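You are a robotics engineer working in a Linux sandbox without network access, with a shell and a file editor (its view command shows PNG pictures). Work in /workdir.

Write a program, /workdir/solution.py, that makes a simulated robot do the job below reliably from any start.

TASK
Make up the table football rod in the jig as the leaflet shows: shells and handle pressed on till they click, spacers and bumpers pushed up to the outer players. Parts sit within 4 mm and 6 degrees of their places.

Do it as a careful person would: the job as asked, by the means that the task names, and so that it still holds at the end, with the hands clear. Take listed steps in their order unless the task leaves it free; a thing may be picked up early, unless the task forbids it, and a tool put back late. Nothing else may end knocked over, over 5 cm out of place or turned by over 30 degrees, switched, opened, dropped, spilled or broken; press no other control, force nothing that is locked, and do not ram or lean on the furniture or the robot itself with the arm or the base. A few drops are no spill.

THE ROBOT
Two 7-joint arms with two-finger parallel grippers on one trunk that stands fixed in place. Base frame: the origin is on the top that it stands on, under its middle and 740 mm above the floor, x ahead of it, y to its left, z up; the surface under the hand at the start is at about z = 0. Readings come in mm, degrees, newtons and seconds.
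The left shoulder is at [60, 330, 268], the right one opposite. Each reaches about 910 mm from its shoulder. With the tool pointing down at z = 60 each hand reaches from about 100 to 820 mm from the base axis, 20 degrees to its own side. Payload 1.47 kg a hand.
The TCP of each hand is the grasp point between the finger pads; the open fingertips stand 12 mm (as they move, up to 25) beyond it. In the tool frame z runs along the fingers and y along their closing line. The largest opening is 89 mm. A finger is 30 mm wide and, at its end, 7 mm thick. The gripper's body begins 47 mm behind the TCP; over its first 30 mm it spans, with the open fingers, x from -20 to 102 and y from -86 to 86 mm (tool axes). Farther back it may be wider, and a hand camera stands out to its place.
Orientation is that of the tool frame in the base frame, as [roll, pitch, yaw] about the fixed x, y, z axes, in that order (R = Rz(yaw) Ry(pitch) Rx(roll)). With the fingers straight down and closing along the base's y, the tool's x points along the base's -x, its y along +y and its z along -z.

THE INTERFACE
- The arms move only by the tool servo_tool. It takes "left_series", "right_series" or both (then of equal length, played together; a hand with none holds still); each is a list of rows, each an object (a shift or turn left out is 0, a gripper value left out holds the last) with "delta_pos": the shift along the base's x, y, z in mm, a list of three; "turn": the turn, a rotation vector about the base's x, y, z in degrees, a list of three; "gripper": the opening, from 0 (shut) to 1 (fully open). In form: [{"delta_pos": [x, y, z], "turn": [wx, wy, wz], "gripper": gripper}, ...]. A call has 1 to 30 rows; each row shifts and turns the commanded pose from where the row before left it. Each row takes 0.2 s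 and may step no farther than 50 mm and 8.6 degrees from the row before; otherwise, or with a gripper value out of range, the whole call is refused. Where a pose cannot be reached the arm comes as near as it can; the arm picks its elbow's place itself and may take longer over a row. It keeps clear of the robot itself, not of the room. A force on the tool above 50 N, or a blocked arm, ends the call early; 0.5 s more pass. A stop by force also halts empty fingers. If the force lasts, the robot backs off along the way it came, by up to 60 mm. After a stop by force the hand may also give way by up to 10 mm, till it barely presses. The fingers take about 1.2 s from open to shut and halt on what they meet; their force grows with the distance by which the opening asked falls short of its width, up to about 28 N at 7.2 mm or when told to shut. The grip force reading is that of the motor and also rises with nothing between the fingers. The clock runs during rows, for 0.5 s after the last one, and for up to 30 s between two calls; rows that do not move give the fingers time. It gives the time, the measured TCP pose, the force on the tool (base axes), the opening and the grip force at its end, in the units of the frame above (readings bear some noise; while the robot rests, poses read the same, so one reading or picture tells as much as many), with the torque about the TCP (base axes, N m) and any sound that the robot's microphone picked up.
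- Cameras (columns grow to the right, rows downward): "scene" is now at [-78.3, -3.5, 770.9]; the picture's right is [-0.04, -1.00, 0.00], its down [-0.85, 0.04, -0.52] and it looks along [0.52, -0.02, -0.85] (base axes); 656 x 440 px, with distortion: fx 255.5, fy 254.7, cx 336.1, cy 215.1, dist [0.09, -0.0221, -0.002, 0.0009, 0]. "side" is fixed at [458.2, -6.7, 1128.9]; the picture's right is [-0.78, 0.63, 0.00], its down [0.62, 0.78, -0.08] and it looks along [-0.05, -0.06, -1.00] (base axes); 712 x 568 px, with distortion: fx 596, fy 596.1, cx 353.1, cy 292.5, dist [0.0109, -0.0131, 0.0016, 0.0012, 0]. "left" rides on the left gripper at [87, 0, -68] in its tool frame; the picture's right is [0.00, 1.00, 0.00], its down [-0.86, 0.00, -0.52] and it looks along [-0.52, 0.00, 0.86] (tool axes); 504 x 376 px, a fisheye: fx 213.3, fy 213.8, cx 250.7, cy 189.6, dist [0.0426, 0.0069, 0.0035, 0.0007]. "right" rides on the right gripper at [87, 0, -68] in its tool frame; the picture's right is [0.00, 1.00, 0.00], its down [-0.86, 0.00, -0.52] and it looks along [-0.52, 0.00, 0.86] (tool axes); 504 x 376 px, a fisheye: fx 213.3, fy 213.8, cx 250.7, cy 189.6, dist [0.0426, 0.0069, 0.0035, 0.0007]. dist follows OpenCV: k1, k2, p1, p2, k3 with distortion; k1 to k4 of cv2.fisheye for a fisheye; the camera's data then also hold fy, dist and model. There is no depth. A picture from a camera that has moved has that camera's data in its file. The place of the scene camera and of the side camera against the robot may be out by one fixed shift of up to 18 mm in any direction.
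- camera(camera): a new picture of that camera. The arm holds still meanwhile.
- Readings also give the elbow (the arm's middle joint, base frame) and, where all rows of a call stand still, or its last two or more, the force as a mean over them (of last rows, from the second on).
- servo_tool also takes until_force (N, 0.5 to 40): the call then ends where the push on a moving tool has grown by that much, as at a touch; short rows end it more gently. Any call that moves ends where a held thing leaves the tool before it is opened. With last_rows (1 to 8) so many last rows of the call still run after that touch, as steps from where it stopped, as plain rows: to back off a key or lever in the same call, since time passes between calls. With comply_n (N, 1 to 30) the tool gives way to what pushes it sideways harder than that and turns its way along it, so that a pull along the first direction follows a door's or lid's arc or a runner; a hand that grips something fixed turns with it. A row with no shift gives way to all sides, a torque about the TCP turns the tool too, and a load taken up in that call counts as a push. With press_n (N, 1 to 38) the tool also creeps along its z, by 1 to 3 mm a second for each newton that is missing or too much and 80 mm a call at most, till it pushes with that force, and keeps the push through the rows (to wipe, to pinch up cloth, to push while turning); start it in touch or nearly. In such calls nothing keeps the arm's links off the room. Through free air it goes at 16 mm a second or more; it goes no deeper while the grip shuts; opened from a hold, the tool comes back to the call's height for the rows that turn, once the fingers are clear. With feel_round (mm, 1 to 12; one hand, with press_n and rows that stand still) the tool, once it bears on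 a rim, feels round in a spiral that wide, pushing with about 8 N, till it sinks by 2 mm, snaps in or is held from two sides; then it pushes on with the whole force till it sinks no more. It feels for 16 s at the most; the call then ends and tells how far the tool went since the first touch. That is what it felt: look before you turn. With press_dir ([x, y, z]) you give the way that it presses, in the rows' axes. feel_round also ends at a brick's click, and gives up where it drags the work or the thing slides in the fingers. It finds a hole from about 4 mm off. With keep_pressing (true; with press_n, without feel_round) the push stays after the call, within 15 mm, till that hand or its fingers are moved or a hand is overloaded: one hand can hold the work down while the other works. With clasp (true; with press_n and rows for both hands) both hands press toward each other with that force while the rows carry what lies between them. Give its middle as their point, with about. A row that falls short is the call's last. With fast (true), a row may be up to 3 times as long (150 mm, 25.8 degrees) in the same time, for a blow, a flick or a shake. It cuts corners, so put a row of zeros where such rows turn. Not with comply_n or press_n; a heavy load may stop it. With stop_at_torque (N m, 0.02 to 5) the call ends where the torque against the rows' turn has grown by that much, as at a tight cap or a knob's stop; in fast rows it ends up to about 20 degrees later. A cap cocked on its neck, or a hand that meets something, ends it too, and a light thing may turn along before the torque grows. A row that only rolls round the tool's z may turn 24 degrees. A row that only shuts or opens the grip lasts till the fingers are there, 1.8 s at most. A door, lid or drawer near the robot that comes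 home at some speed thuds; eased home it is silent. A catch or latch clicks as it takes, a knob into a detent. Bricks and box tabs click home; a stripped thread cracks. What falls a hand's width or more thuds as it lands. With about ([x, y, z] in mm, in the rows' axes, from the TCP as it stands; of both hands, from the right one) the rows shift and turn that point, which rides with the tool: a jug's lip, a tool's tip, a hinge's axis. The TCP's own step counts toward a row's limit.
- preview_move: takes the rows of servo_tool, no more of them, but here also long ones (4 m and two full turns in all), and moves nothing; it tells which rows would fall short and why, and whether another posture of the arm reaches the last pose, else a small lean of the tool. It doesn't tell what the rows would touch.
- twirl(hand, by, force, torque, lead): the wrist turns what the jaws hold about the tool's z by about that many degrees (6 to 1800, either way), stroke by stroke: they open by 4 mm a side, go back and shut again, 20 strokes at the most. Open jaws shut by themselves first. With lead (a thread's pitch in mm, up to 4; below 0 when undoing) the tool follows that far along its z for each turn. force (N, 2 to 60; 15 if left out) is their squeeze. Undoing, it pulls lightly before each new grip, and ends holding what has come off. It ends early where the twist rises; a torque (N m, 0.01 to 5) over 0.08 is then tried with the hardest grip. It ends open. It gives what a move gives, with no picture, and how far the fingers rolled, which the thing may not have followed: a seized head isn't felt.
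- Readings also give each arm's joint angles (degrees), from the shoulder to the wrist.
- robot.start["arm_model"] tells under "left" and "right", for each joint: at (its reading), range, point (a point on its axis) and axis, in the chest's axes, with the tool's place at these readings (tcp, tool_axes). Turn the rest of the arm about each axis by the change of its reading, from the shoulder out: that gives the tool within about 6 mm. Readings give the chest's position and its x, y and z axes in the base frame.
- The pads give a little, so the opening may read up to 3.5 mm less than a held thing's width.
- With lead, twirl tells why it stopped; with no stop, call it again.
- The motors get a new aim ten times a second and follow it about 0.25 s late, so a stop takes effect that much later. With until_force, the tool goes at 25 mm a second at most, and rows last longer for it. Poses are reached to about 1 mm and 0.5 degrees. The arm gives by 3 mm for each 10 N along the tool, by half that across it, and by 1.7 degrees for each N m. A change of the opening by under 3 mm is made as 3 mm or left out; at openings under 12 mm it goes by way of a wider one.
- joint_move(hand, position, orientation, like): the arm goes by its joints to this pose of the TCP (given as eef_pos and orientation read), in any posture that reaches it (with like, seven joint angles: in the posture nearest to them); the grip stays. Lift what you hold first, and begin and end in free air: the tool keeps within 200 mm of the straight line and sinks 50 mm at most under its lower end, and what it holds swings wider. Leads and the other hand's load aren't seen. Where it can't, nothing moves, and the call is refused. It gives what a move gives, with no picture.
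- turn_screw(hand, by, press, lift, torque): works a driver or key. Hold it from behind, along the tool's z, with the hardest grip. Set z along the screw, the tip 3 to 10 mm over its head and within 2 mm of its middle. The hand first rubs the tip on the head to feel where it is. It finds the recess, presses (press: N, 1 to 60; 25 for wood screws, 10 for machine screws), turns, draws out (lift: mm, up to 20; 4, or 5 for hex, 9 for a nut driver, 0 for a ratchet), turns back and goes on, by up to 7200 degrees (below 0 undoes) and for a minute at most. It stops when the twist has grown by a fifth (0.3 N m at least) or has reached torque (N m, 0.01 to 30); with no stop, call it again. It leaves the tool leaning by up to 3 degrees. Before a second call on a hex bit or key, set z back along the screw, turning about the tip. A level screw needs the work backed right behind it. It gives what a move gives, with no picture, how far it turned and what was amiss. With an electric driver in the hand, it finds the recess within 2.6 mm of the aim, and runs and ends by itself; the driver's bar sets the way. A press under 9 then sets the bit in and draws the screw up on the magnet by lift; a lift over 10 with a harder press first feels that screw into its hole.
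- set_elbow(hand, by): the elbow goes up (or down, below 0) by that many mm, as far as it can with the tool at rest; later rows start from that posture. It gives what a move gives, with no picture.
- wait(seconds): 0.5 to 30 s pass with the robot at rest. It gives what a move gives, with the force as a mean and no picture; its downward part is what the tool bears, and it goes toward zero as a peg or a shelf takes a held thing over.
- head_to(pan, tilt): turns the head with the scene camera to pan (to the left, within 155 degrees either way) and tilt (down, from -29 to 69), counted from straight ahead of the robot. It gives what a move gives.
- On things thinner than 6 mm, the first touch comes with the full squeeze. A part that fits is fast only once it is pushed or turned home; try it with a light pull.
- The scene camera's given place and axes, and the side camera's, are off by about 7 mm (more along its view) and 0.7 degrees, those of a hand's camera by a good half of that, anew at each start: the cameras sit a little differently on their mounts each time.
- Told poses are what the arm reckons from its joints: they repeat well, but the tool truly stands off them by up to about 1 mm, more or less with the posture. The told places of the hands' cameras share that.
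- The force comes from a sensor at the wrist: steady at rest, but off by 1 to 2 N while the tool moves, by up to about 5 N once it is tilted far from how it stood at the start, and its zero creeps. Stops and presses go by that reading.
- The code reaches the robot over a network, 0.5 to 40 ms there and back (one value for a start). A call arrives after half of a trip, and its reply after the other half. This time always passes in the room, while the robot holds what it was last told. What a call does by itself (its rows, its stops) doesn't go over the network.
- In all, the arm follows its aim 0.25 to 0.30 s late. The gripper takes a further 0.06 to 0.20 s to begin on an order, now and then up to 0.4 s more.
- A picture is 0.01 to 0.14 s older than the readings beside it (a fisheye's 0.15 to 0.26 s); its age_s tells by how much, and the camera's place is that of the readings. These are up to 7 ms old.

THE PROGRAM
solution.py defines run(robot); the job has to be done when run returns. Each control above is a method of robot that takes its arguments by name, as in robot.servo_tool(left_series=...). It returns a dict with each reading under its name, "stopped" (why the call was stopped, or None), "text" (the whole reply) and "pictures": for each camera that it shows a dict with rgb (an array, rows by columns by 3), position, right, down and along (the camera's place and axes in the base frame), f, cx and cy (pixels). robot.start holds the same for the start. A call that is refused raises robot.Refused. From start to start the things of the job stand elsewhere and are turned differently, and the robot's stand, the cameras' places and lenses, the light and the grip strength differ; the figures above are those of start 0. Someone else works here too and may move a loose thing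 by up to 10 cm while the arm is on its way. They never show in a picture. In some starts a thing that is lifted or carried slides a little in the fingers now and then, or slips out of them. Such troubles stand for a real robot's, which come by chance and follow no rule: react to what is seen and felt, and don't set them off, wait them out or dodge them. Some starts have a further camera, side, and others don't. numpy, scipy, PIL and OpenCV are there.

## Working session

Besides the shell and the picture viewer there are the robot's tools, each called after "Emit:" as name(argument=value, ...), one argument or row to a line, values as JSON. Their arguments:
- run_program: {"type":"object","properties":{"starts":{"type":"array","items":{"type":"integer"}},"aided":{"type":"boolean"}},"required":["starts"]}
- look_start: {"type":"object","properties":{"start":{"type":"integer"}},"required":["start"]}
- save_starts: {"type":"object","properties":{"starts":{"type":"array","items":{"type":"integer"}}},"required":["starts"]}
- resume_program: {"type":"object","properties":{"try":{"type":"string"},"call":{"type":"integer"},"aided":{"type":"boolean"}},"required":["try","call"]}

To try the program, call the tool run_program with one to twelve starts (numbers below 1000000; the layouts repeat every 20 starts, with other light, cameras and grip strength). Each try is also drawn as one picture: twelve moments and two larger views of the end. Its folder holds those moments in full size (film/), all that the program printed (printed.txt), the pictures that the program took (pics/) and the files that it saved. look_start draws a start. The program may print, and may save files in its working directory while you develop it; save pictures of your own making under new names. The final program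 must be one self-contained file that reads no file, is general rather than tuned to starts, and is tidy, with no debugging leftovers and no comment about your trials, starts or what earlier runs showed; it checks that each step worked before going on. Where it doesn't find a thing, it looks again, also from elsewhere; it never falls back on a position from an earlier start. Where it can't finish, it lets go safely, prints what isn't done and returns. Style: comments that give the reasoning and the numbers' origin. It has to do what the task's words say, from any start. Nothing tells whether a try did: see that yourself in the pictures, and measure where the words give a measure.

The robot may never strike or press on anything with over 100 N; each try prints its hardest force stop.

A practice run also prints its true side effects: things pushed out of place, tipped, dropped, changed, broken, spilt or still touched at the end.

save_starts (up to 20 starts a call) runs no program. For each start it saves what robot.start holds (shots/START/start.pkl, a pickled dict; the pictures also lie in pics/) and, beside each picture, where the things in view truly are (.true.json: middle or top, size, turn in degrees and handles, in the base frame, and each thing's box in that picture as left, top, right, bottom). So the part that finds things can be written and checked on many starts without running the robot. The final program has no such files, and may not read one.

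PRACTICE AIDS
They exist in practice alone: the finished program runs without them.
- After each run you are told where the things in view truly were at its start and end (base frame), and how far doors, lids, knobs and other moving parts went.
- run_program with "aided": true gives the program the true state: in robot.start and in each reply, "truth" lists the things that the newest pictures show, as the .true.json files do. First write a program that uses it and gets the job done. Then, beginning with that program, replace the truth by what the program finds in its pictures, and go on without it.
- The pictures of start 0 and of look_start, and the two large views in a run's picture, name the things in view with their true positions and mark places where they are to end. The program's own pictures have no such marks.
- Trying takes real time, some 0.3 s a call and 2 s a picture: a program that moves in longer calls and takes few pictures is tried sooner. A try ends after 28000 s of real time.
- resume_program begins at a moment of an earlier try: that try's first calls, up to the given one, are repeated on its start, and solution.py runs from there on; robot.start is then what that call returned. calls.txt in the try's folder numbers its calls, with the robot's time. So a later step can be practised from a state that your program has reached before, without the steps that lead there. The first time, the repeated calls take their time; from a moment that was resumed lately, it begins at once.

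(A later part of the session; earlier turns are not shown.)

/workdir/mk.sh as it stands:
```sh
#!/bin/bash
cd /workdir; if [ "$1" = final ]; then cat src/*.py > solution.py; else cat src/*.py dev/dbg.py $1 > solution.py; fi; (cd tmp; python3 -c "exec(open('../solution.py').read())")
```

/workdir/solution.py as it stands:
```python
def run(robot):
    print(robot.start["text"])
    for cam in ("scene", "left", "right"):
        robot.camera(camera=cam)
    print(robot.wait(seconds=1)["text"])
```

Emit:
resume_program(
  try="runs/051_start367",
  call=647,
)

```text
start 367: the program ran to its end; ended at 1106 s after 4 calls; force stops 1, the hardest at 50 N; side effects: none; picture: runs/052_start367/film.png
truly, at the start (base frame, mm): player back shell middle [450.0, 331.0, 10.0], turned -87.0 degrees; player back shell middle [315.0, 190.0, 10.0], turned -89.0 degrees; player back shell middle [194.0, 330.0, 10.0], turned 64.0 degrees; steel rod middle [357.0, -169.0, 30.0], turned 0.0 degrees; nylon spacer middle [420.0, 6.0, 22.0], turned 90.0 degrees; rubber bumper middle [419.0, -49.0, 25.0], turned 90.0 degrees; nylon spacer middle [418.0, -269.0, 22.0], turned 90.0 degrees; rubber bumper middle [418.0, -324.0, 25.0], turned 90.0 degrees; player front shell middle [419.0, -443.0, 7.0], turned -134.0 degrees; player front shell middle [343.0, -643.0, 7.0], turned -142.0 degrees; player front shell middle [292.0, -462.0, 7.0], turned -116.0 degrees; rod handle middle [419.0, -161.0, 27.0], turned -90.0 degrees; grooved batten middle [419.0, -159.0, 6.0], turned -90.0 degrees; leaflet middle [610.0, -233.0, 133.0], turned -95.0 degrees; rod rest middle [357.0, -167.0, 16.0], turned -90.0 degrees
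truly, at the end (base frame, mm): player back shell middle [240.0, -240.0, 34.0], turned -90.0 degrees; player back shell middle [240.0, 59.0, 34.0], turned -90.0 degrees; player back shell middle [240.0, -89.0, 34.0], turned -90.0 degrees; steel rod middle [255.0, -120.0, 38.0], turned 0.0 degrees; nylon spacer middle [255.0, 81.0, 37.0], turned 180.0 degrees; rubber bumper middle [255.0, 100.0, 37.0], turned 180.0 degrees; nylon spacer middle [255.0, -262.0, 37.0], turned -180.0 degrees; rubber bumper middle [255.0, -281.0, 37.0], turned -180.0 degrees; player front shell middle [240.0, 59.0, 45.0], turned -90.0 degrees; player front shell middle [240.0, -89.0, 45.0], turned -90.0 degrees; player front shell middle [240.0, -240.0, 45.0], turned -90.0 degrees; rod handle middle [255.0, -390.0, 38.0], turned 180.0 degrees; rod rest middle [357.0, -167.0, 16.0], turned -89.0 degrees; grooved batten middle [420.0, -159.0, 6.0], turned -90.0 degrees
clock: 1104.0
left_eef_pos: [253.3, 129.2, 56.2]
left_orientation: [179.9, -0.2, -90.0]
left_force: [1.2, 0.3, 1.2]
left_torque: [-0.03, 0.21, 0.02]
left_opening: 17.6
left_finger_force: 0.1
left_joint angles: [45.9, -16.4, 0.1, 167.1, 0.4, 29.2, -44.4]
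left_elbow: [37.1, 352.9, 564.0]
right_eef_pos: [490.2, -599.9, 330.0]
right_orientation: [-180.0, 0.0, 0.1]
right_force: [-0.1, -0.1, 0.5]
right_torque: [0.0, -0.01, -0.01]
right_opening: 88.8
right_finger_force: 0.3
right_joint angles: [2.8, 7.1, -37.6, 93.3, 4.4, 81.1, -35.4]
right_elbow: [139.0, -357.9, 554.0]
left joints allow a turn about the tool's z of: [180.0, -260.0]
chest position: [-0.2, -0.1, 268.1]
chest axes: [[1.0, 0.0, 0.0], [0.0, 1.0, 0.0], [0.0, 0.0, 1.0]]
stops so far: 1, the hardest at 50 N
stopped in row 8 (left hand): the force on the tool passed its limit at 50 N (the readings are from after the stop); the commanded pose is now the measured one
clock: 1105.6
left_eef_pos: [253.2, 129.2, 56.3]
left_orientation: [179.9, -0.2, -90.0]
left_force: [1.2, 0.3, 1.2]
left_mean force: [1.05, 0.2, 1.06]
left_torque: [-0.02, 0.19, 0.01]
left_opening: 17.6
left_finger_force: 0.0
left_joint angles: [46.0, -16.5, 0.1, 167.2, 0.5, 29.2, -44.4]
left_elbow: [37.1, 352.9, 564.0]
right_eef_pos: [490.2, -599.9, 330.0]
right_orientation: [-180.0, 0.0, 0.1]
right_force: [0.0, -0.1, 0.5]
right_mean force: [-0.08, 0.0, 0.46]
right_torque: [0.0, 0.0, 0.0]
right_opening: 88.8
right_finger_force: 0.2
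right_joint angles: [2.8, 7.1, -37.6, 93.3, 4.4, 81.1, -35.4]
right_elbow: [139.0, -357.9, 554.0]
chest position: [-0.2, -0.1, 268.1]
chest axes: [[1.0, 0.0, 0.0], [0.0, 1.0, 0.0], [0.0, 0.0, 1.0]]
stops so far: 1, the hardest at 50 N
```

```bash
cd /workdir && ./mk.sh final && cmp solution.py tmp/final_051.py && echo same
```

```text
same
```

Emit:
run_program(
  starts=[360,363,365,366,368,369,371,372,374,378],
)

```text
start 360: the program ran to its end; ended at 1077 s after 587 calls; force stops 0; side effects: none; picture: runs/053_start360/film.png
truly, at the start (base frame, mm): player back shell middle [306.0, 343.0, 10.0], turned -144.0 degrees; player back shell middle [551.0, 305.0, 10.0], turned 172.0 degrees; player back shell middle [246.0, 196.0, 10.0], turned 16.0 degrees; steel rod middle [366.0, -87.0, 30.0], turned -3.0 degrees; nylon spacer middle [438.0, 7.0, 22.0], turned 90.0 degrees; rubber bumper middle [438.0, -48.0, 25.0], turned 90.0 degrees; nylon spacer middle [436.0, -268.0, 22.0], turned 90.0 degrees; rubber bumper middle [436.0, -323.0, 25.0], turned 90.0 degrees; player front shell middle [251.0, -425.0, 7.0], turned 17.0 degrees; player front shell middle [560.0, -392.0, 7.0], turned -102.0 degrees; player front shell middle [393.0, -526.0, 7.0], turned -180.0 degrees; rod handle middle [437.0, -160.0, 27.0], turned -90.0 degrees; leaflet middle [588.0, -62.0, 133.0], turned -87.0 degrees; rod rest middle [367.0, -85.0, 16.0], turned -93.0 degrees; grooved batten middle [437.0, -158.0, 6.0], turned -90.0 degrees
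truly, at the end (base frame, mm): player back shell middle [240.0, 59.0, 34.0], turned -90.0 degrees; player back shell middle [241.0, -239.0, 34.0], turned -90.0 degrees; player back shell middle [241.0, -89.0, 34.0], turned -90.0 degrees; steel rod middle [255.0, -121.0, 38.0], turned 0.0 degrees; nylon spacer middle [255.0, 82.0, 37.0], turned 0.0 degrees; rubber bumper middle [255.0, 101.0, 37.0], turned 180.0 degrees; nylon spacer middle [255.0, -261.0, 37.0], turned 180.0 degrees; rubber bumper middle [255.0, -280.0, 37.0], turned 180.0 degrees; player front shell middle [240.0, -89.0, 45.0], turned -90.0 degrees; player front shell middle [240.0, 59.0, 45.0], turned -90.0 degrees; player front shell middle [240.0, -239.0, 45.0], turned -90.0 degrees; rod handle middle [255.0, -391.0, 38.0], turned 180.0 degrees
Setback: the left back shell does not drop into its seat.
The rod is made up.

start 363: the program ran to its end; ended at 1016 s after 538 calls; force stops 0; side effects: none; picture: runs/053_start363/film.png
truly, at the start (base frame, mm): player back shell middle [495.0, 298.0, 10.0], turned -178.0 degrees; player back shell middle [346.0, 311.0, 10.0], turned 141.0 degrees; player back shell middle [219.0, 237.0, 10.0], turned 119.0 degrees; steel rod middle [385.0, -33.0, 30.0], turned -1.0 degrees; nylon spacer middle [507.0, 163.0, 22.0], turned 80.0 degrees; rubber bumper middle [498.0, 109.0, 25.0], turned 80.0 degrees; nylon spacer middle [461.0, -108.0, 22.0], turned 80.0 degrees; rubber bumper middle [452.0, -162.0, 25.0], turned 80.0 degrees; player front shell middle [337.0, -269.0, 7.0], turned 14.0 degrees; player front shell middle [221.0, -355.0, 7.0], turned 61.0 degrees; player front shell middle [528.0, -372.0, 7.0],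 turned -171.0 degrees; rod handle middle [479.0, -2.0, 27.0], turned -100.0 degrees; rod rest middle [385.0, -31.0, 16.0], turned -91.0 degrees; grooved batten middle [480.0, 0.0, 6.0], turned -100.0 degrees; leaflet middle [650.0, -1.0, 133.0], turned -89.0 degrees
truly, at the end (base frame, mm): player back shell middle [240.0, -139.0, 34.0], turned -90.0 degrees; player back shell middle [240.0, 159.0, 34.0], turned -90.0 degrees; player back shell middle [240.0, 11.0, 34.0], turned -90.0 degrees; steel rod middle [254.0, -21.0, 38.0], turned 0.0 degrees; nylon spacer middle [254.0, 183.0, 37.0], turned -180.0 degrees; rubber bumper middle [254.0, 202.0, 37.0], turned -180.0 degrees; nylon spacer middle [254.0, -161.0, 37.0], turned 180.0 degrees; rubber bumper middle [254.0, -180.0, 37.0], turned -180.0 degrees; player front shell middle [240.0, -139.0, 45.0], turned -90.0 degrees; player front shell middle [239.0, 11.0, 45.0], turned -90.0 degrees; player front shell middle [239.0, 159.0, 45.0], turned -90.0 degrees; rod handle middle [254.0, -292.0, 38.0], turned 180.0 degrees
Setback: stopped in row 5 (left hand): the held thing left the tool; the commanded pose is now the measured one.
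The rod is made up.

start 365: the program ran to its end; ended at 1092 s after 583 calls; force stops 0; side effects: none; picture: runs/053_start365/film.png
truly, at the start (base frame, mm): player back shell middle [161.0, 148.0, 10.0], turned -96.0 degrees; player back shell middle [251.0, 360.0, 10.0], turned 51.0 degrees; player back shell middle [290.0, 237.0, 10.0], turned -59.0 degrees; steel rod middle [327.0, -111.0, 30.0], turned 1.0 degrees; nylon spacer middle [391.0, 102.0, 22.0], turned 95.0 degrees; rubber bumper middle [396.0, 47.0, 25.0], turned 95.0 degrees; nylon spacer middle [415.0, -172.0, 22.0], turned 95.0 degrees; rubber bumper middle [420.0, -227.0, 25.0], turned 95.0 degrees; player front shell middle [311.0, -362.0, 7.0], turned -144.0 degrees; player front shell middle [446.0, -503.0, 7.0], turned 146.0 degrees; player front shell middle [223.0, -525.0, 7.0], turned 61.0 degrees; rod handle middle [406.0, -64.0, 27.0], turned -85.0 degrees; leaflet middle [558.0, -157.0, 133.0], turned -89.0 degrees; grooved batten middle [405.0, -62.0, 6.0], turned -85.0 degrees; rod rest middle [328.0, -109.0, 16.0], turned -89.0 degrees
truly, at the end (base frame, mm): player back shell middle [190.0, -89.0, 34.0], turned -90.0 degrees; player back shell middle [190.0, -239.0, 34.0], turned -90.0 degrees; player back shell middle [190.0, 59.0, 34.0], turned -90.0 degrees; steel rod middle [205.0, -122.0, 38.0], turned 0.0 degrees; nylon spacer middle [205.0, 83.0, 37.0], turned 180.0 degrees; rubber bumper middle [205.0, 102.0, 37.0], turned 0.0 degrees; nylon spacer middle [204.0, -261.0, 37.0], turned 180.0 degrees; rubber bumper middle [204.0, -280.0, 37.0], turned -180.0 degrees; player front shell middle [190.0, -239.0, 45.0], turned -90.0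 degrees; player front shell middle [190.0, -89.0, 45.0], turned -90.0 degrees; player front shell middle [190.0, 59.0, 45.0], turned -90.0 degrees; rod handle middle [204.0, -392.0, 38.0], turned 180.0 degrees
Setback: stopped in row 4 (right hand): the held thing left the tool; the commanded pose is now the measured one.
Setback: stopped in row 5 (right hand): the held thing left the tool; the commanded pose is now the measured one.
The rod is made up.

start 366: the program ran to its end; ended at 1047 s after 554 calls; force stops 0; side effects: none; picture: runs/053_start366/film.png
truly, at the start (base frame, mm): player back shell middle [188.0, 269.0, 10.0], turned 59.0 degrees; player back shell middle [481.0, 239.0, 10.0], turned -99.0 degrees; player back shell middle [498.0, 339.0, 10.0], turned 147.0 degrees; steel rod middle [352.0, -18.0, 30.0], turned -2.0 degrees; nylon spacer middle [462.0, 115.0, 22.0], turned 96.0 degrees; rubber bumper middle [468.0, 60.0, 25.0], turned 96.0 degrees; nylon spacer middle [491.0, -158.0, 22.0], turned 96.0 degrees; rubber bumper middle [497.0, -213.0, 25.0], turned 96.0 degrees; player front shell middle [488.0, -326.0, 7.0], turned -109.0 degrees; player front shell middle [290.0, -309.0, 7.0], turned 106.0 degrees; player front shell middle [307.0, -415.0, 7.0], turned -151.0 degrees; rod handle middle [480.0, -51.0, 27.0], turned -84.0 degrees; rod rest middle [353.0, -16.0, 16.0], turned -92.0 degrees; grooved batten middle [480.0, -49.0, 6.0], turned -84.0 degrees; leaflet middle [647.0, -25.0, 133.0], turned -92.0 degrees
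truly, at the end (base frame, mm): player back shell middle [240.0, 159.0, 34.0], turned -90.0 degrees; player back shell middle [240.0, -139.0, 34.0], turned -90.0 degrees; player back shell middle [240.0, 11.0, 34.0], turned -90.0 degrees; steel rod middle [255.0, -22.0, 38.0], turned 0.0 degrees; nylon spacer middle [255.0, 182.0, 37.0], turned 180.0 degrees; rubber bumper middle [255.0, 201.0, 37.0], turned 0.0 degrees; nylon spacer middle [254.0, -161.0, 37.0], turned 180.0 degrees; rubber bumper middle [254.0, -180.0, 37.0], turned 180.0 degrees; player front shell middle [240.0, 159.0, 45.0], turned -90.0 degrees; player front shell middle [240.0, 11.0, 45.0], turned -90.0 degrees; player front shell middle [240.0, -139.0, 45.0], turned -90.0 degrees; rod handle middle [254.0, -293.0, 38.0], turned 180.0 degrees
Setback: a back shell does not lie where it did.
Setback: stopped in row 4 (left hand): the held thing left the tool; the commanded pose is now the measured one.
The rod is made up.

start 368: the program ran to its end; ended at 1112 s after 601 calls; force stops 0; side effects: none; picture: runs/053_start368/film.png
truly, at the start (base frame, mm): player back shell middle [504.0, 167.0, 10.0], turned 82.0 degrees; player back shell middle [137.0, 198.0, 10.0], turned 76.0 degrees; player back shell middle [246.0, 196.0, 10.0], turned -3.0 degrees; steel rod middle [311.0, -123.0, 30.0], turned 0.0 degrees; nylon spacer middle [430.0, 17.0, 22.0], turned 91.0 degrees; rubber bumper middle [431.0, -38.0, 25.0], turned 91.0 degrees; nylon spacer middle [436.0, -257.0, 22.0], turned 91.0 degrees; rubber bumper middle [437.0, -312.0, 25.0], turned 91.0 degrees; player front shell middle [238.0, -519.0, 7.0], turned 87.0 degrees; player front shell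 middle [437.0, -424.0, 7.0], turned -84.0 degrees; player front shell middle [425.0, -559.0, 7.0], turned 78.0 degrees; rod handle middle [433.0, -150.0, 27.0], turned -89.0 degrees; leaflet middle [573.0, -132.0, 133.0], turned -90.0 degrees; grooved batten middle [433.0, -148.0, 6.0], turned -89.0 degrees; rod rest middle [312.0, -120.0, 16.0], turned -90.0 degrees
truly, at the end (base frame, mm): player back shell middle [190.0, -89.0, 34.0], turned -90.0 degrees; player back shell middle [191.0, -239.0, 34.0], turned -90.0 degrees; player back shell middle [190.0, 59.0, 34.0], turned -90.0 degrees; steel rod middle [205.0, -122.0, 38.0], turned 0.0 degrees; nylon spacer middle [205.0, 82.0, 37.0], turned -180.0 degrees; rubber bumper middle [205.0, 101.0, 37.0], turned 0.0 degrees; nylon spacer middle [205.0, -261.0, 37.0], turned 180.0 degrees; rubber bumper middle [205.0, -280.0, 37.0], turned -1.0 degrees; player front shell middle [190.0, -89.0, 45.0], turned -90.0 degrees; player front shell middle [189.0, 59.0, 45.0], turned -90.0 degrees; player front shell middle [191.0, -239.0, 45.0], turned -90.0 degrees; rod handle middle [205.0, -392.0, 38.0], turned -180.0 degrees
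Setback: a back shell does not lie where it did.
The rod is made up.

start 369: the program ran to its end; ended at 933 s after 497 calls; force stops 0; side effects: none; picture: runs/053_start369/film.png
truly, at the start (base frame, mm): player back shell middle [410.0, 282.0, 10.0], turned -102.0 degrees; player back shell middle [427.0, 176.0, 10.0], turned -80.0 degrees; player back shell middle [245.0, 143.0, 10.0], turned 136.0 degrees; steel rod middle [373.0, -172.0, 30.0], turned 0.0 degrees; nylon spacer middle [482.0, 27.0, 22.0], turned 88.0 degrees; rubber bumper middle [480.0, -28.0, 25.0], turned 88.0 degrees; nylon spacer middle [470.0, -248.0, 22.0], turned 88.0 degrees; rubber bumper middle [468.0, -303.0, 25.0], turned 88.0 degrees; player front shell middle [275.0, -535.0, 7.0], turned -117.0 degrees; player front shell middle [317.0, -394.0, 7.0], turned 111.0 degrees; player front shell middle [498.0, -636.0, 7.0], turned 60.0 degrees; rod handle middle [475.0, -140.0, 27.0], turned -92.0 degrees; grooved batten middle [475.0, -138.0, 6.0], turned -92.0 degrees; rod rest middle [373.0, -170.0, 16.0], turned -90.0 degrees; leaflet middle [639.0, -227.0, 133.0], turned -95.0 degrees
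truly, at the end (base frame, mm): player back shell middle [240.0, -140.0, 34.0], turned -90.0 degrees; player back shell middle [240.0, -289.0, 34.0], turned -90.0 degrees; player back shell middle [240.0, 9.0, 34.0], turned -90.0 degrees; steel rod middle [254.0, -171.0, 38.0], turned 0.0 degrees; nylon spacer middle [254.0, 33.0, 37.0], turned 180.0 degrees; rubber bumper middle [254.0, 52.0, 37.0], turned 180.0 degrees; nylon spacer middle [254.0, -311.0, 37.0], turned 180.0 degrees; rubber bumper middle [254.0, -330.0, 37.0], turned 180.0 degrees; player front shell middle [240.0, -289.0, 45.0], turned -90.0 degrees; player front shell middle [240.0, -140.0, 45.0], turned -90.0 degrees; player front shell middle [239.0, 9.0, 45.0], turned -90.0 degrees; rod handle middle [255.0, -441.0, 38.0], turned 0.0 degrees
The rod is made up.

start 371: the program ran to its end; ended at 1029 s after 552 calls; force stops 0; side effects: none; picture: runs/053_start371/film.png
truly, at the start (base frame, mm): player back shell middle [403.0, 352.0, 10.0], turned 0.0 degrees; player back shell middle [219.0, 186.0, 10.0], turned -36.0 degrees; player back shell middle [477.0, 184.0, 10.0], turned -97.0 degrees; steel rod middle [352.0, -82.0, 30.0], turned -1.0 degrees; nylon spacer middle [448.0, 52.0, 22.0], turned 86.0 degrees; rubber bumper middle [444.0, -2.0, 25.0], turned 86.0 degrees; nylon spacer middle [429.0, -222.0, 22.0], turned 86.0 degrees; rubber bumper middle [425.0, -277.0, 25.0], turned 86.0 degrees; player front shell middle [182.0, -397.0, 7.0], turned 133.0 degrees; player front shell middle [454.0, -506.0, 7.0], turned -89.0 degrees; player front shell middle [438.0, -591.0, 7.0], turned -88.0 degrees; rod handle middle [437.0, -114.0, 27.0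], turned -94.0 degrees; grooved batten middle [437.0, -112.0, 6.0], turned -94.0 degrees; rod rest middle [353.0, -79.0, 16.0], turned -91.0 degrees; leaflet middle [634.0, -234.0, 133.0], turned -96.0 degrees
truly, at the end (base frame, mm): player back shell middle [240.0, 59.0, 34.0], turned -90.0 degrees; player back shell middle [240.0, -89.0, 34.0], turned -90.0 degrees; player back shell middle [240.0, -239.0, 34.0], turned -90.0 degrees; steel rod middle [255.0, -122.0, 38.0], turned 0.0 degrees; nylon spacer middle [255.0, 82.0, 37.0], turned 180.0 degrees; rubber bumper middle [255.0, 101.0, 37.0], turned 0.0 degrees; nylon spacer middle [255.0, -261.0, 37.0], turned 180.0 degrees; rubber bumper middle [255.0, -280.0, 37.0], turned 180.0 degrees; player front shell middle [240.0, -239.0, 45.0], turned -90.0 degrees; player front shell middle [240.0, 59.0, 45.0], turned -90.0 degrees; player front shell middle [240.0, -89.0, 45.0], turned -90.0 degrees; rod handle middle [254.0, -392.0, 38.0], turned 180.0 degrees
Setback: a back shell does not lie where it did.
The rod is made up.

start 372: the program ran to its end; ended at 956 s after 509 calls; force stops 0; side effects: none; picture: runs/053_start372/film.png
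truly, at the start (base frame, mm): player back shell middle [462.0, 406.0, 10.0], turned 145.0 degrees; player back shell middle [185.0, 361.0, 10.0], turned -129.0 degrees; player back shell middle [461.0, 258.0, 10.0], turned 62.0 degrees; steel rod middle [363.0, -15.0, 30.0], turned 2.0 degrees; nylon spacer middle [466.0, 160.0, 22.0], turned 89.0 degrees; rubber bumper middle [465.0, 105.0, 25.0], turned 89.0 degrees; nylon spacer middle [459.0, -115.0, 22.0], turned 89.0 degrees; rubber bumper middle [458.0, -170.0, 25.0], turned 89.0 degrees; player front shell middle [445.0, -309.0, 7.0], turned 79.0 degrees; player front shell middle [249.0, -426.0, 7.0], turned 100.0 degrees; player front shell middle [310.0, -285.0, 7.0], turned -60.0 degrees; rod handle middle [462.0, -7.0, 27.0], turned -91.0 degrees; rod rest middle [364.0, -12.0, 16.0], turned -88.0 degrees; grooved batten middle [462.0, -5.0, 6.0], turned -91.0 degrees; leaflet middle [611.0, -29.0, 133.0], turned -93.0 degrees
truly, at the end (base frame, mm): player back shell middle [240.0, 11.0, 34.0], turned -90.0 degrees; player back shell middle [241.0, 159.0, 34.0], turned -90.0 degrees; player back shell middle [240.0, -139.0, 34.0], turned -90.0 degrees; steel rod middle [255.0, -23.0, 38.0], turned 0.0 degrees; nylon spacer middle [256.0, 181.0, 37.0], turned 180.0 degrees; rubber bumper middle [256.0, 200.0, 37.0], turned -180.0 degrees; nylon spacer middle [254.0, -161.0, 37.0], turned 180.0 degrees; rubber bumper middle [254.0, -180.0, 37.0], turned 180.0 degrees; player front shell middle [241.0, 159.0, 45.0], turned -90.0 degrees; player front shell middle [240.0, -139.0, 45.0], turned -90.0 degrees; player front shell middle [240.0, 11.0, 45.0], turned -90.0 degrees; rod handle middle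 [253.0, -293.0, 38.0], turned 180.0 degrees
The rod is made up.

start 374: the program ran to its end; ended at 1096 s after 598 calls; force stops 0; side effects: none; picture: runs/053_start374/film.png
truly, at the start (base frame, mm): player back shell middle [184.0, 418.0, 10.0], turned 67.0 degrees; player back shell middle [443.0, 444.0, 10.0], turned 79.0 degrees; player back shell middle [515.0, 296.0, 10.0], turned -86.0 degrees; steel rod middle [371.0, -13.0, 30.0], turned 5.0 degrees; nylon spacer middle [460.0, 122.0, 22.0], turned 90.0 degrees; rubber bumper middle [460.0, 67.0, 25.0], turned 90.0 degrees; nylon spacer middle [462.0, -153.0, 22.0], turned 90.0 degrees; rubber bumper middle [462.0, -208.0, 25.0], turned 90.0 degrees; player front shell middle [330.0, -345.0, 7.0], turned 97.0 degrees; player front shell middle [383.0, -418.0, 7.0], turned -92.0 degrees; player front shell middle [502.0, -454.0, 7.0], turned -2.0 degrees; rod handle middle [461.0, -46.0, 27.0], turned -90.0 degrees; leaflet middle [618.0, -29.0, 133.0], turned -94.0 degrees; rod rest middle [372.0, -11.0, 16.0], turned -85.0 degrees; grooved batten middle [461.0, -43.0, 6.0], turned -90.0 degrees
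truly, at the end (base frame, mm): player back shell middle [241.0, 159.0, 34.0], turned -90.0 degrees; player back shell middle [240.0, 11.0, 34.0], turned -90.0 degrees; player back shell middle [240.0, -139.0, 34.0], turned -90.0 degrees; steel rod middle [255.0, -22.0, 38.0], turned 0.0 degrees; nylon spacer middle [256.0, 182.0, 37.0], turned -180.0 degrees; rubber bumper middle [256.0, 201.0, 37.0], turned 180.0 degrees; nylon spacer middle [255.0, -161.0, 37.0], turned 180.0 degrees; rubber bumper middle [255.0, -180.0, 37.0], turned 180.0 degrees; player front shell middle [241.0, 159.0, 45.0], turned -90.0 degrees; player front shell middle [240.0, -139.0, 45.0], turned -90.0 degrees; player front shell middle [240.0, 11.0, 45.0], turned -90.0 degrees; rod handle middle [255.0, -292.0, 38.0], turned 180.0 degrees
Setback: a back shell does not lie where it did.
The rod is made up.

start 378: the program ran to its end; ended at 914 s after 502 calls; force stops 0; side effects: none; picture: runs/053_start378/film.png
truly, at the start (base frame, mm): player back shell middle [530.0, 160.0, 10.0], turned -4.0 degrees; player back shell middle [336.0, 159.0, 10.0], turned 121.0 degrees; player back shell middle [346.0, 295.0, 10.0], turned -88.0 degrees; steel rod middle [361.0, -209.0, 30.0], turned 1.0 degrees; nylon spacer middle [422.0, -26.0, 22.0], turned 93.0 degrees; rubber bumper middle [426.0, -81.0, 25.0], turned 93.0 degrees; nylon spacer middle [439.0, -301.0, 22.0], turned 93.0 degrees; rubber bumper middle [442.0, -356.0, 25.0], turned 93.0 degrees; player front shell middle [336.0, -530.0, 7.0], turned -154.0 degrees; player front shell middle [464.0, -662.0, 7.0], turned -48.0 degrees; player front shell middle [474.0, -493.0, 7.0], turned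 140.0 degrees; rod handle middle [433.0, -193.0, 27.0], turned -87.0 degrees; leaflet middle [614.0, -141.0, 133.0], turned -98.0 degrees; grooved batten middle [432.0, -191.0, 6.0], turned -87.0 degrees; rod rest middle [362.0, -207.0, 16.0], turned -89.0 degrees
truly, at the end (base frame, mm): player back shell middle [241.0, -289.0, 34.0], turned -90.0 degrees; player back shell middle [240.0, -139.0, 34.0], turned -90.0 degrees; player back shell middle [240.0, 9.0, 34.0], turned -90.0 degrees; steel rod middle [255.0, -172.0, 38.0], turned 0.0 degrees; nylon spacer middle [255.0, 32.0, 37.0], turned 0.0 degrees; rubber bumper middle [255.0, 51.0, 37.0], turned -180.0 degrees; nylon spacer middle [255.0, -311.0, 37.0], turned -180.0 degrees; rubber bumper middle [255.0, -330.0, 37.0], turned -180.0 degrees; player front shell middle [240.0, -289.0, 45.0], turned -90.0 degrees; player front shell middle [240.0, -139.0, 45.0], turned -90.0 degrees; player front shell middle [240.0, 9.0, 45.0], turned -90.0 degrees; rod handle middle [255.0, -442.0, 38.0], turned 0.0 degrees
The rod is made up.
```

View /workdir/runs/053_start365/film.png

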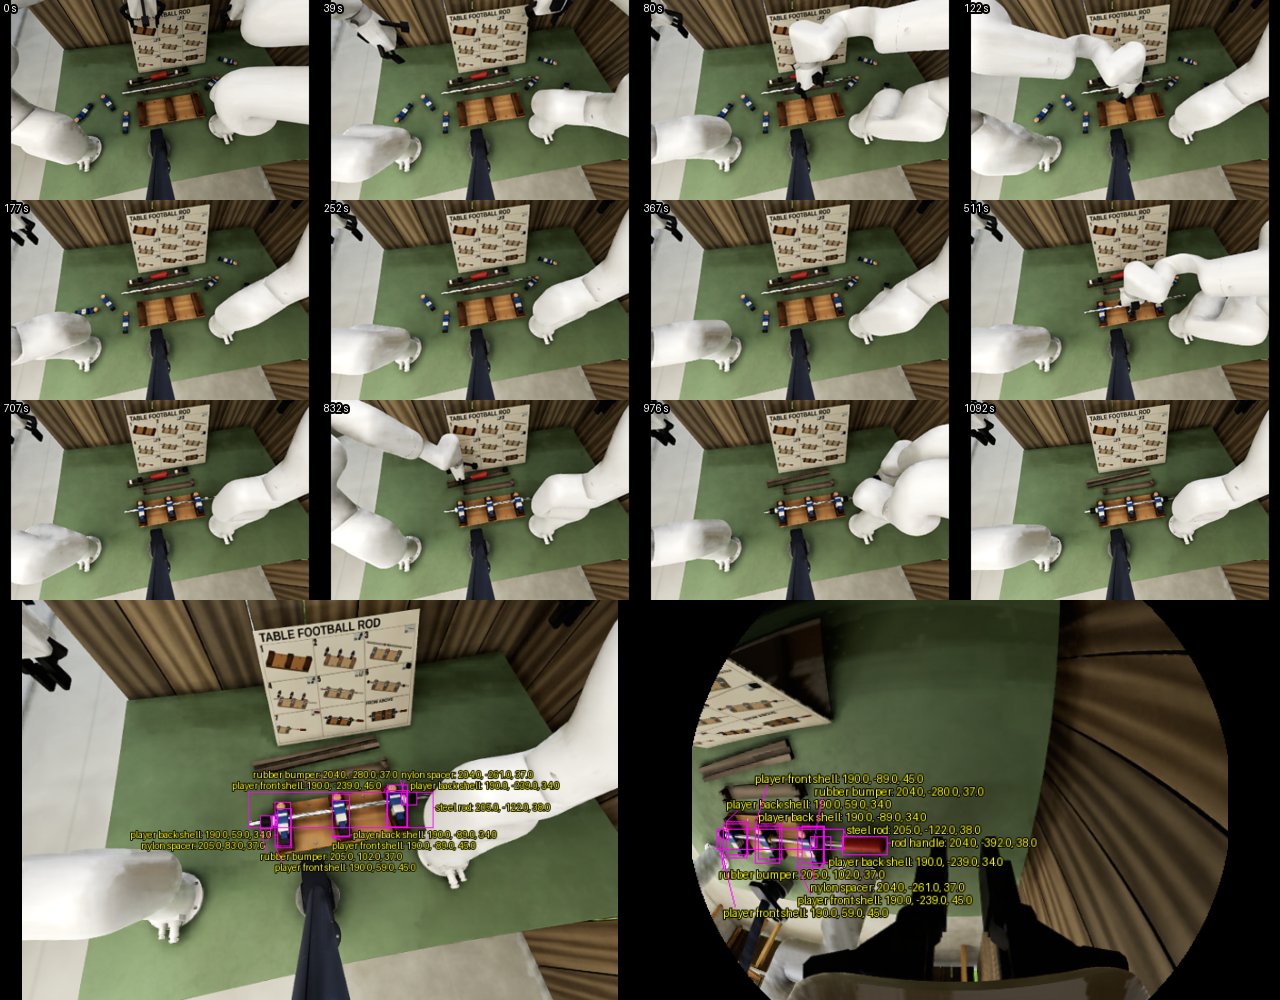

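```bash
cd /workdir; cmp solution.py tmp/final_051.py && cmp solution.py runs/053_start378/solution.py && echo "same as tried"; grep -n "open(\|\.load(\|pickle\|truth\|imwrite\|\.save(\|import " solution.py; echo ---; grep -n -i "trial\|layout\|earlier run\|practice\|debug\|todo\|start [0-9]" solution.py; echo ---; grep -n "print(" solution.py; python3 -m pyflakes solution.py 2>/dev/null | head; cat runs/05[13]_start*/printed.txt | sed 's/row [0-9]* (\(left\|right\) hand)/row/' | sort | uniq -c | sort -rn | cut -c1-140; grep -l "left the tool" runs/05[13]_start*/printed.txt | wc -l
```

```text
same as tried
14:from collections import namedtuple
15:from contextlib import suppress
16:from copy import copy
17:from functools import cached_property, lru_cache, partial
18:from itertools import islice, product
19:from typing import NamedTuple
21:import cv2
22:import numpy as np
23:from scipy.ndimage import gaussian_filter
24:from scipy.optimize import linear_sum_assignment
25:from scipy.spatial.transform import Rotation
---
565:        trials = mean + scatter * draws
566:        elite = trials[np.argsort(-score([nudged(pose, t) for t in trials]))[:12]]
---
2169:                print(f"Setback: {trouble}.")
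2177:                print(f"Setback: {trouble}.")
2185:    print(f"Not done, or not made sure of: {', '.join(left)}." if left else "The rod is made up.")
     20 The rod is made up.
      9 Setback: a back shell does not lie where it did.
      8 Setback: stopped in row: the held thing left the tool; the commanded pose is now the measured one.
      2 Setback: the right front shell does not drop into its seat.
      1 Setback: the rod does not lie in the grooves.
      1 Setback: the rod does not drop into its seat.
      1 Setback: the left back shell does not drop into its seat.
      1 Setback: stopped in row: the force on the tool passed its limit at 50 N (the readings are from after the stop); the commanded pose i
7
```

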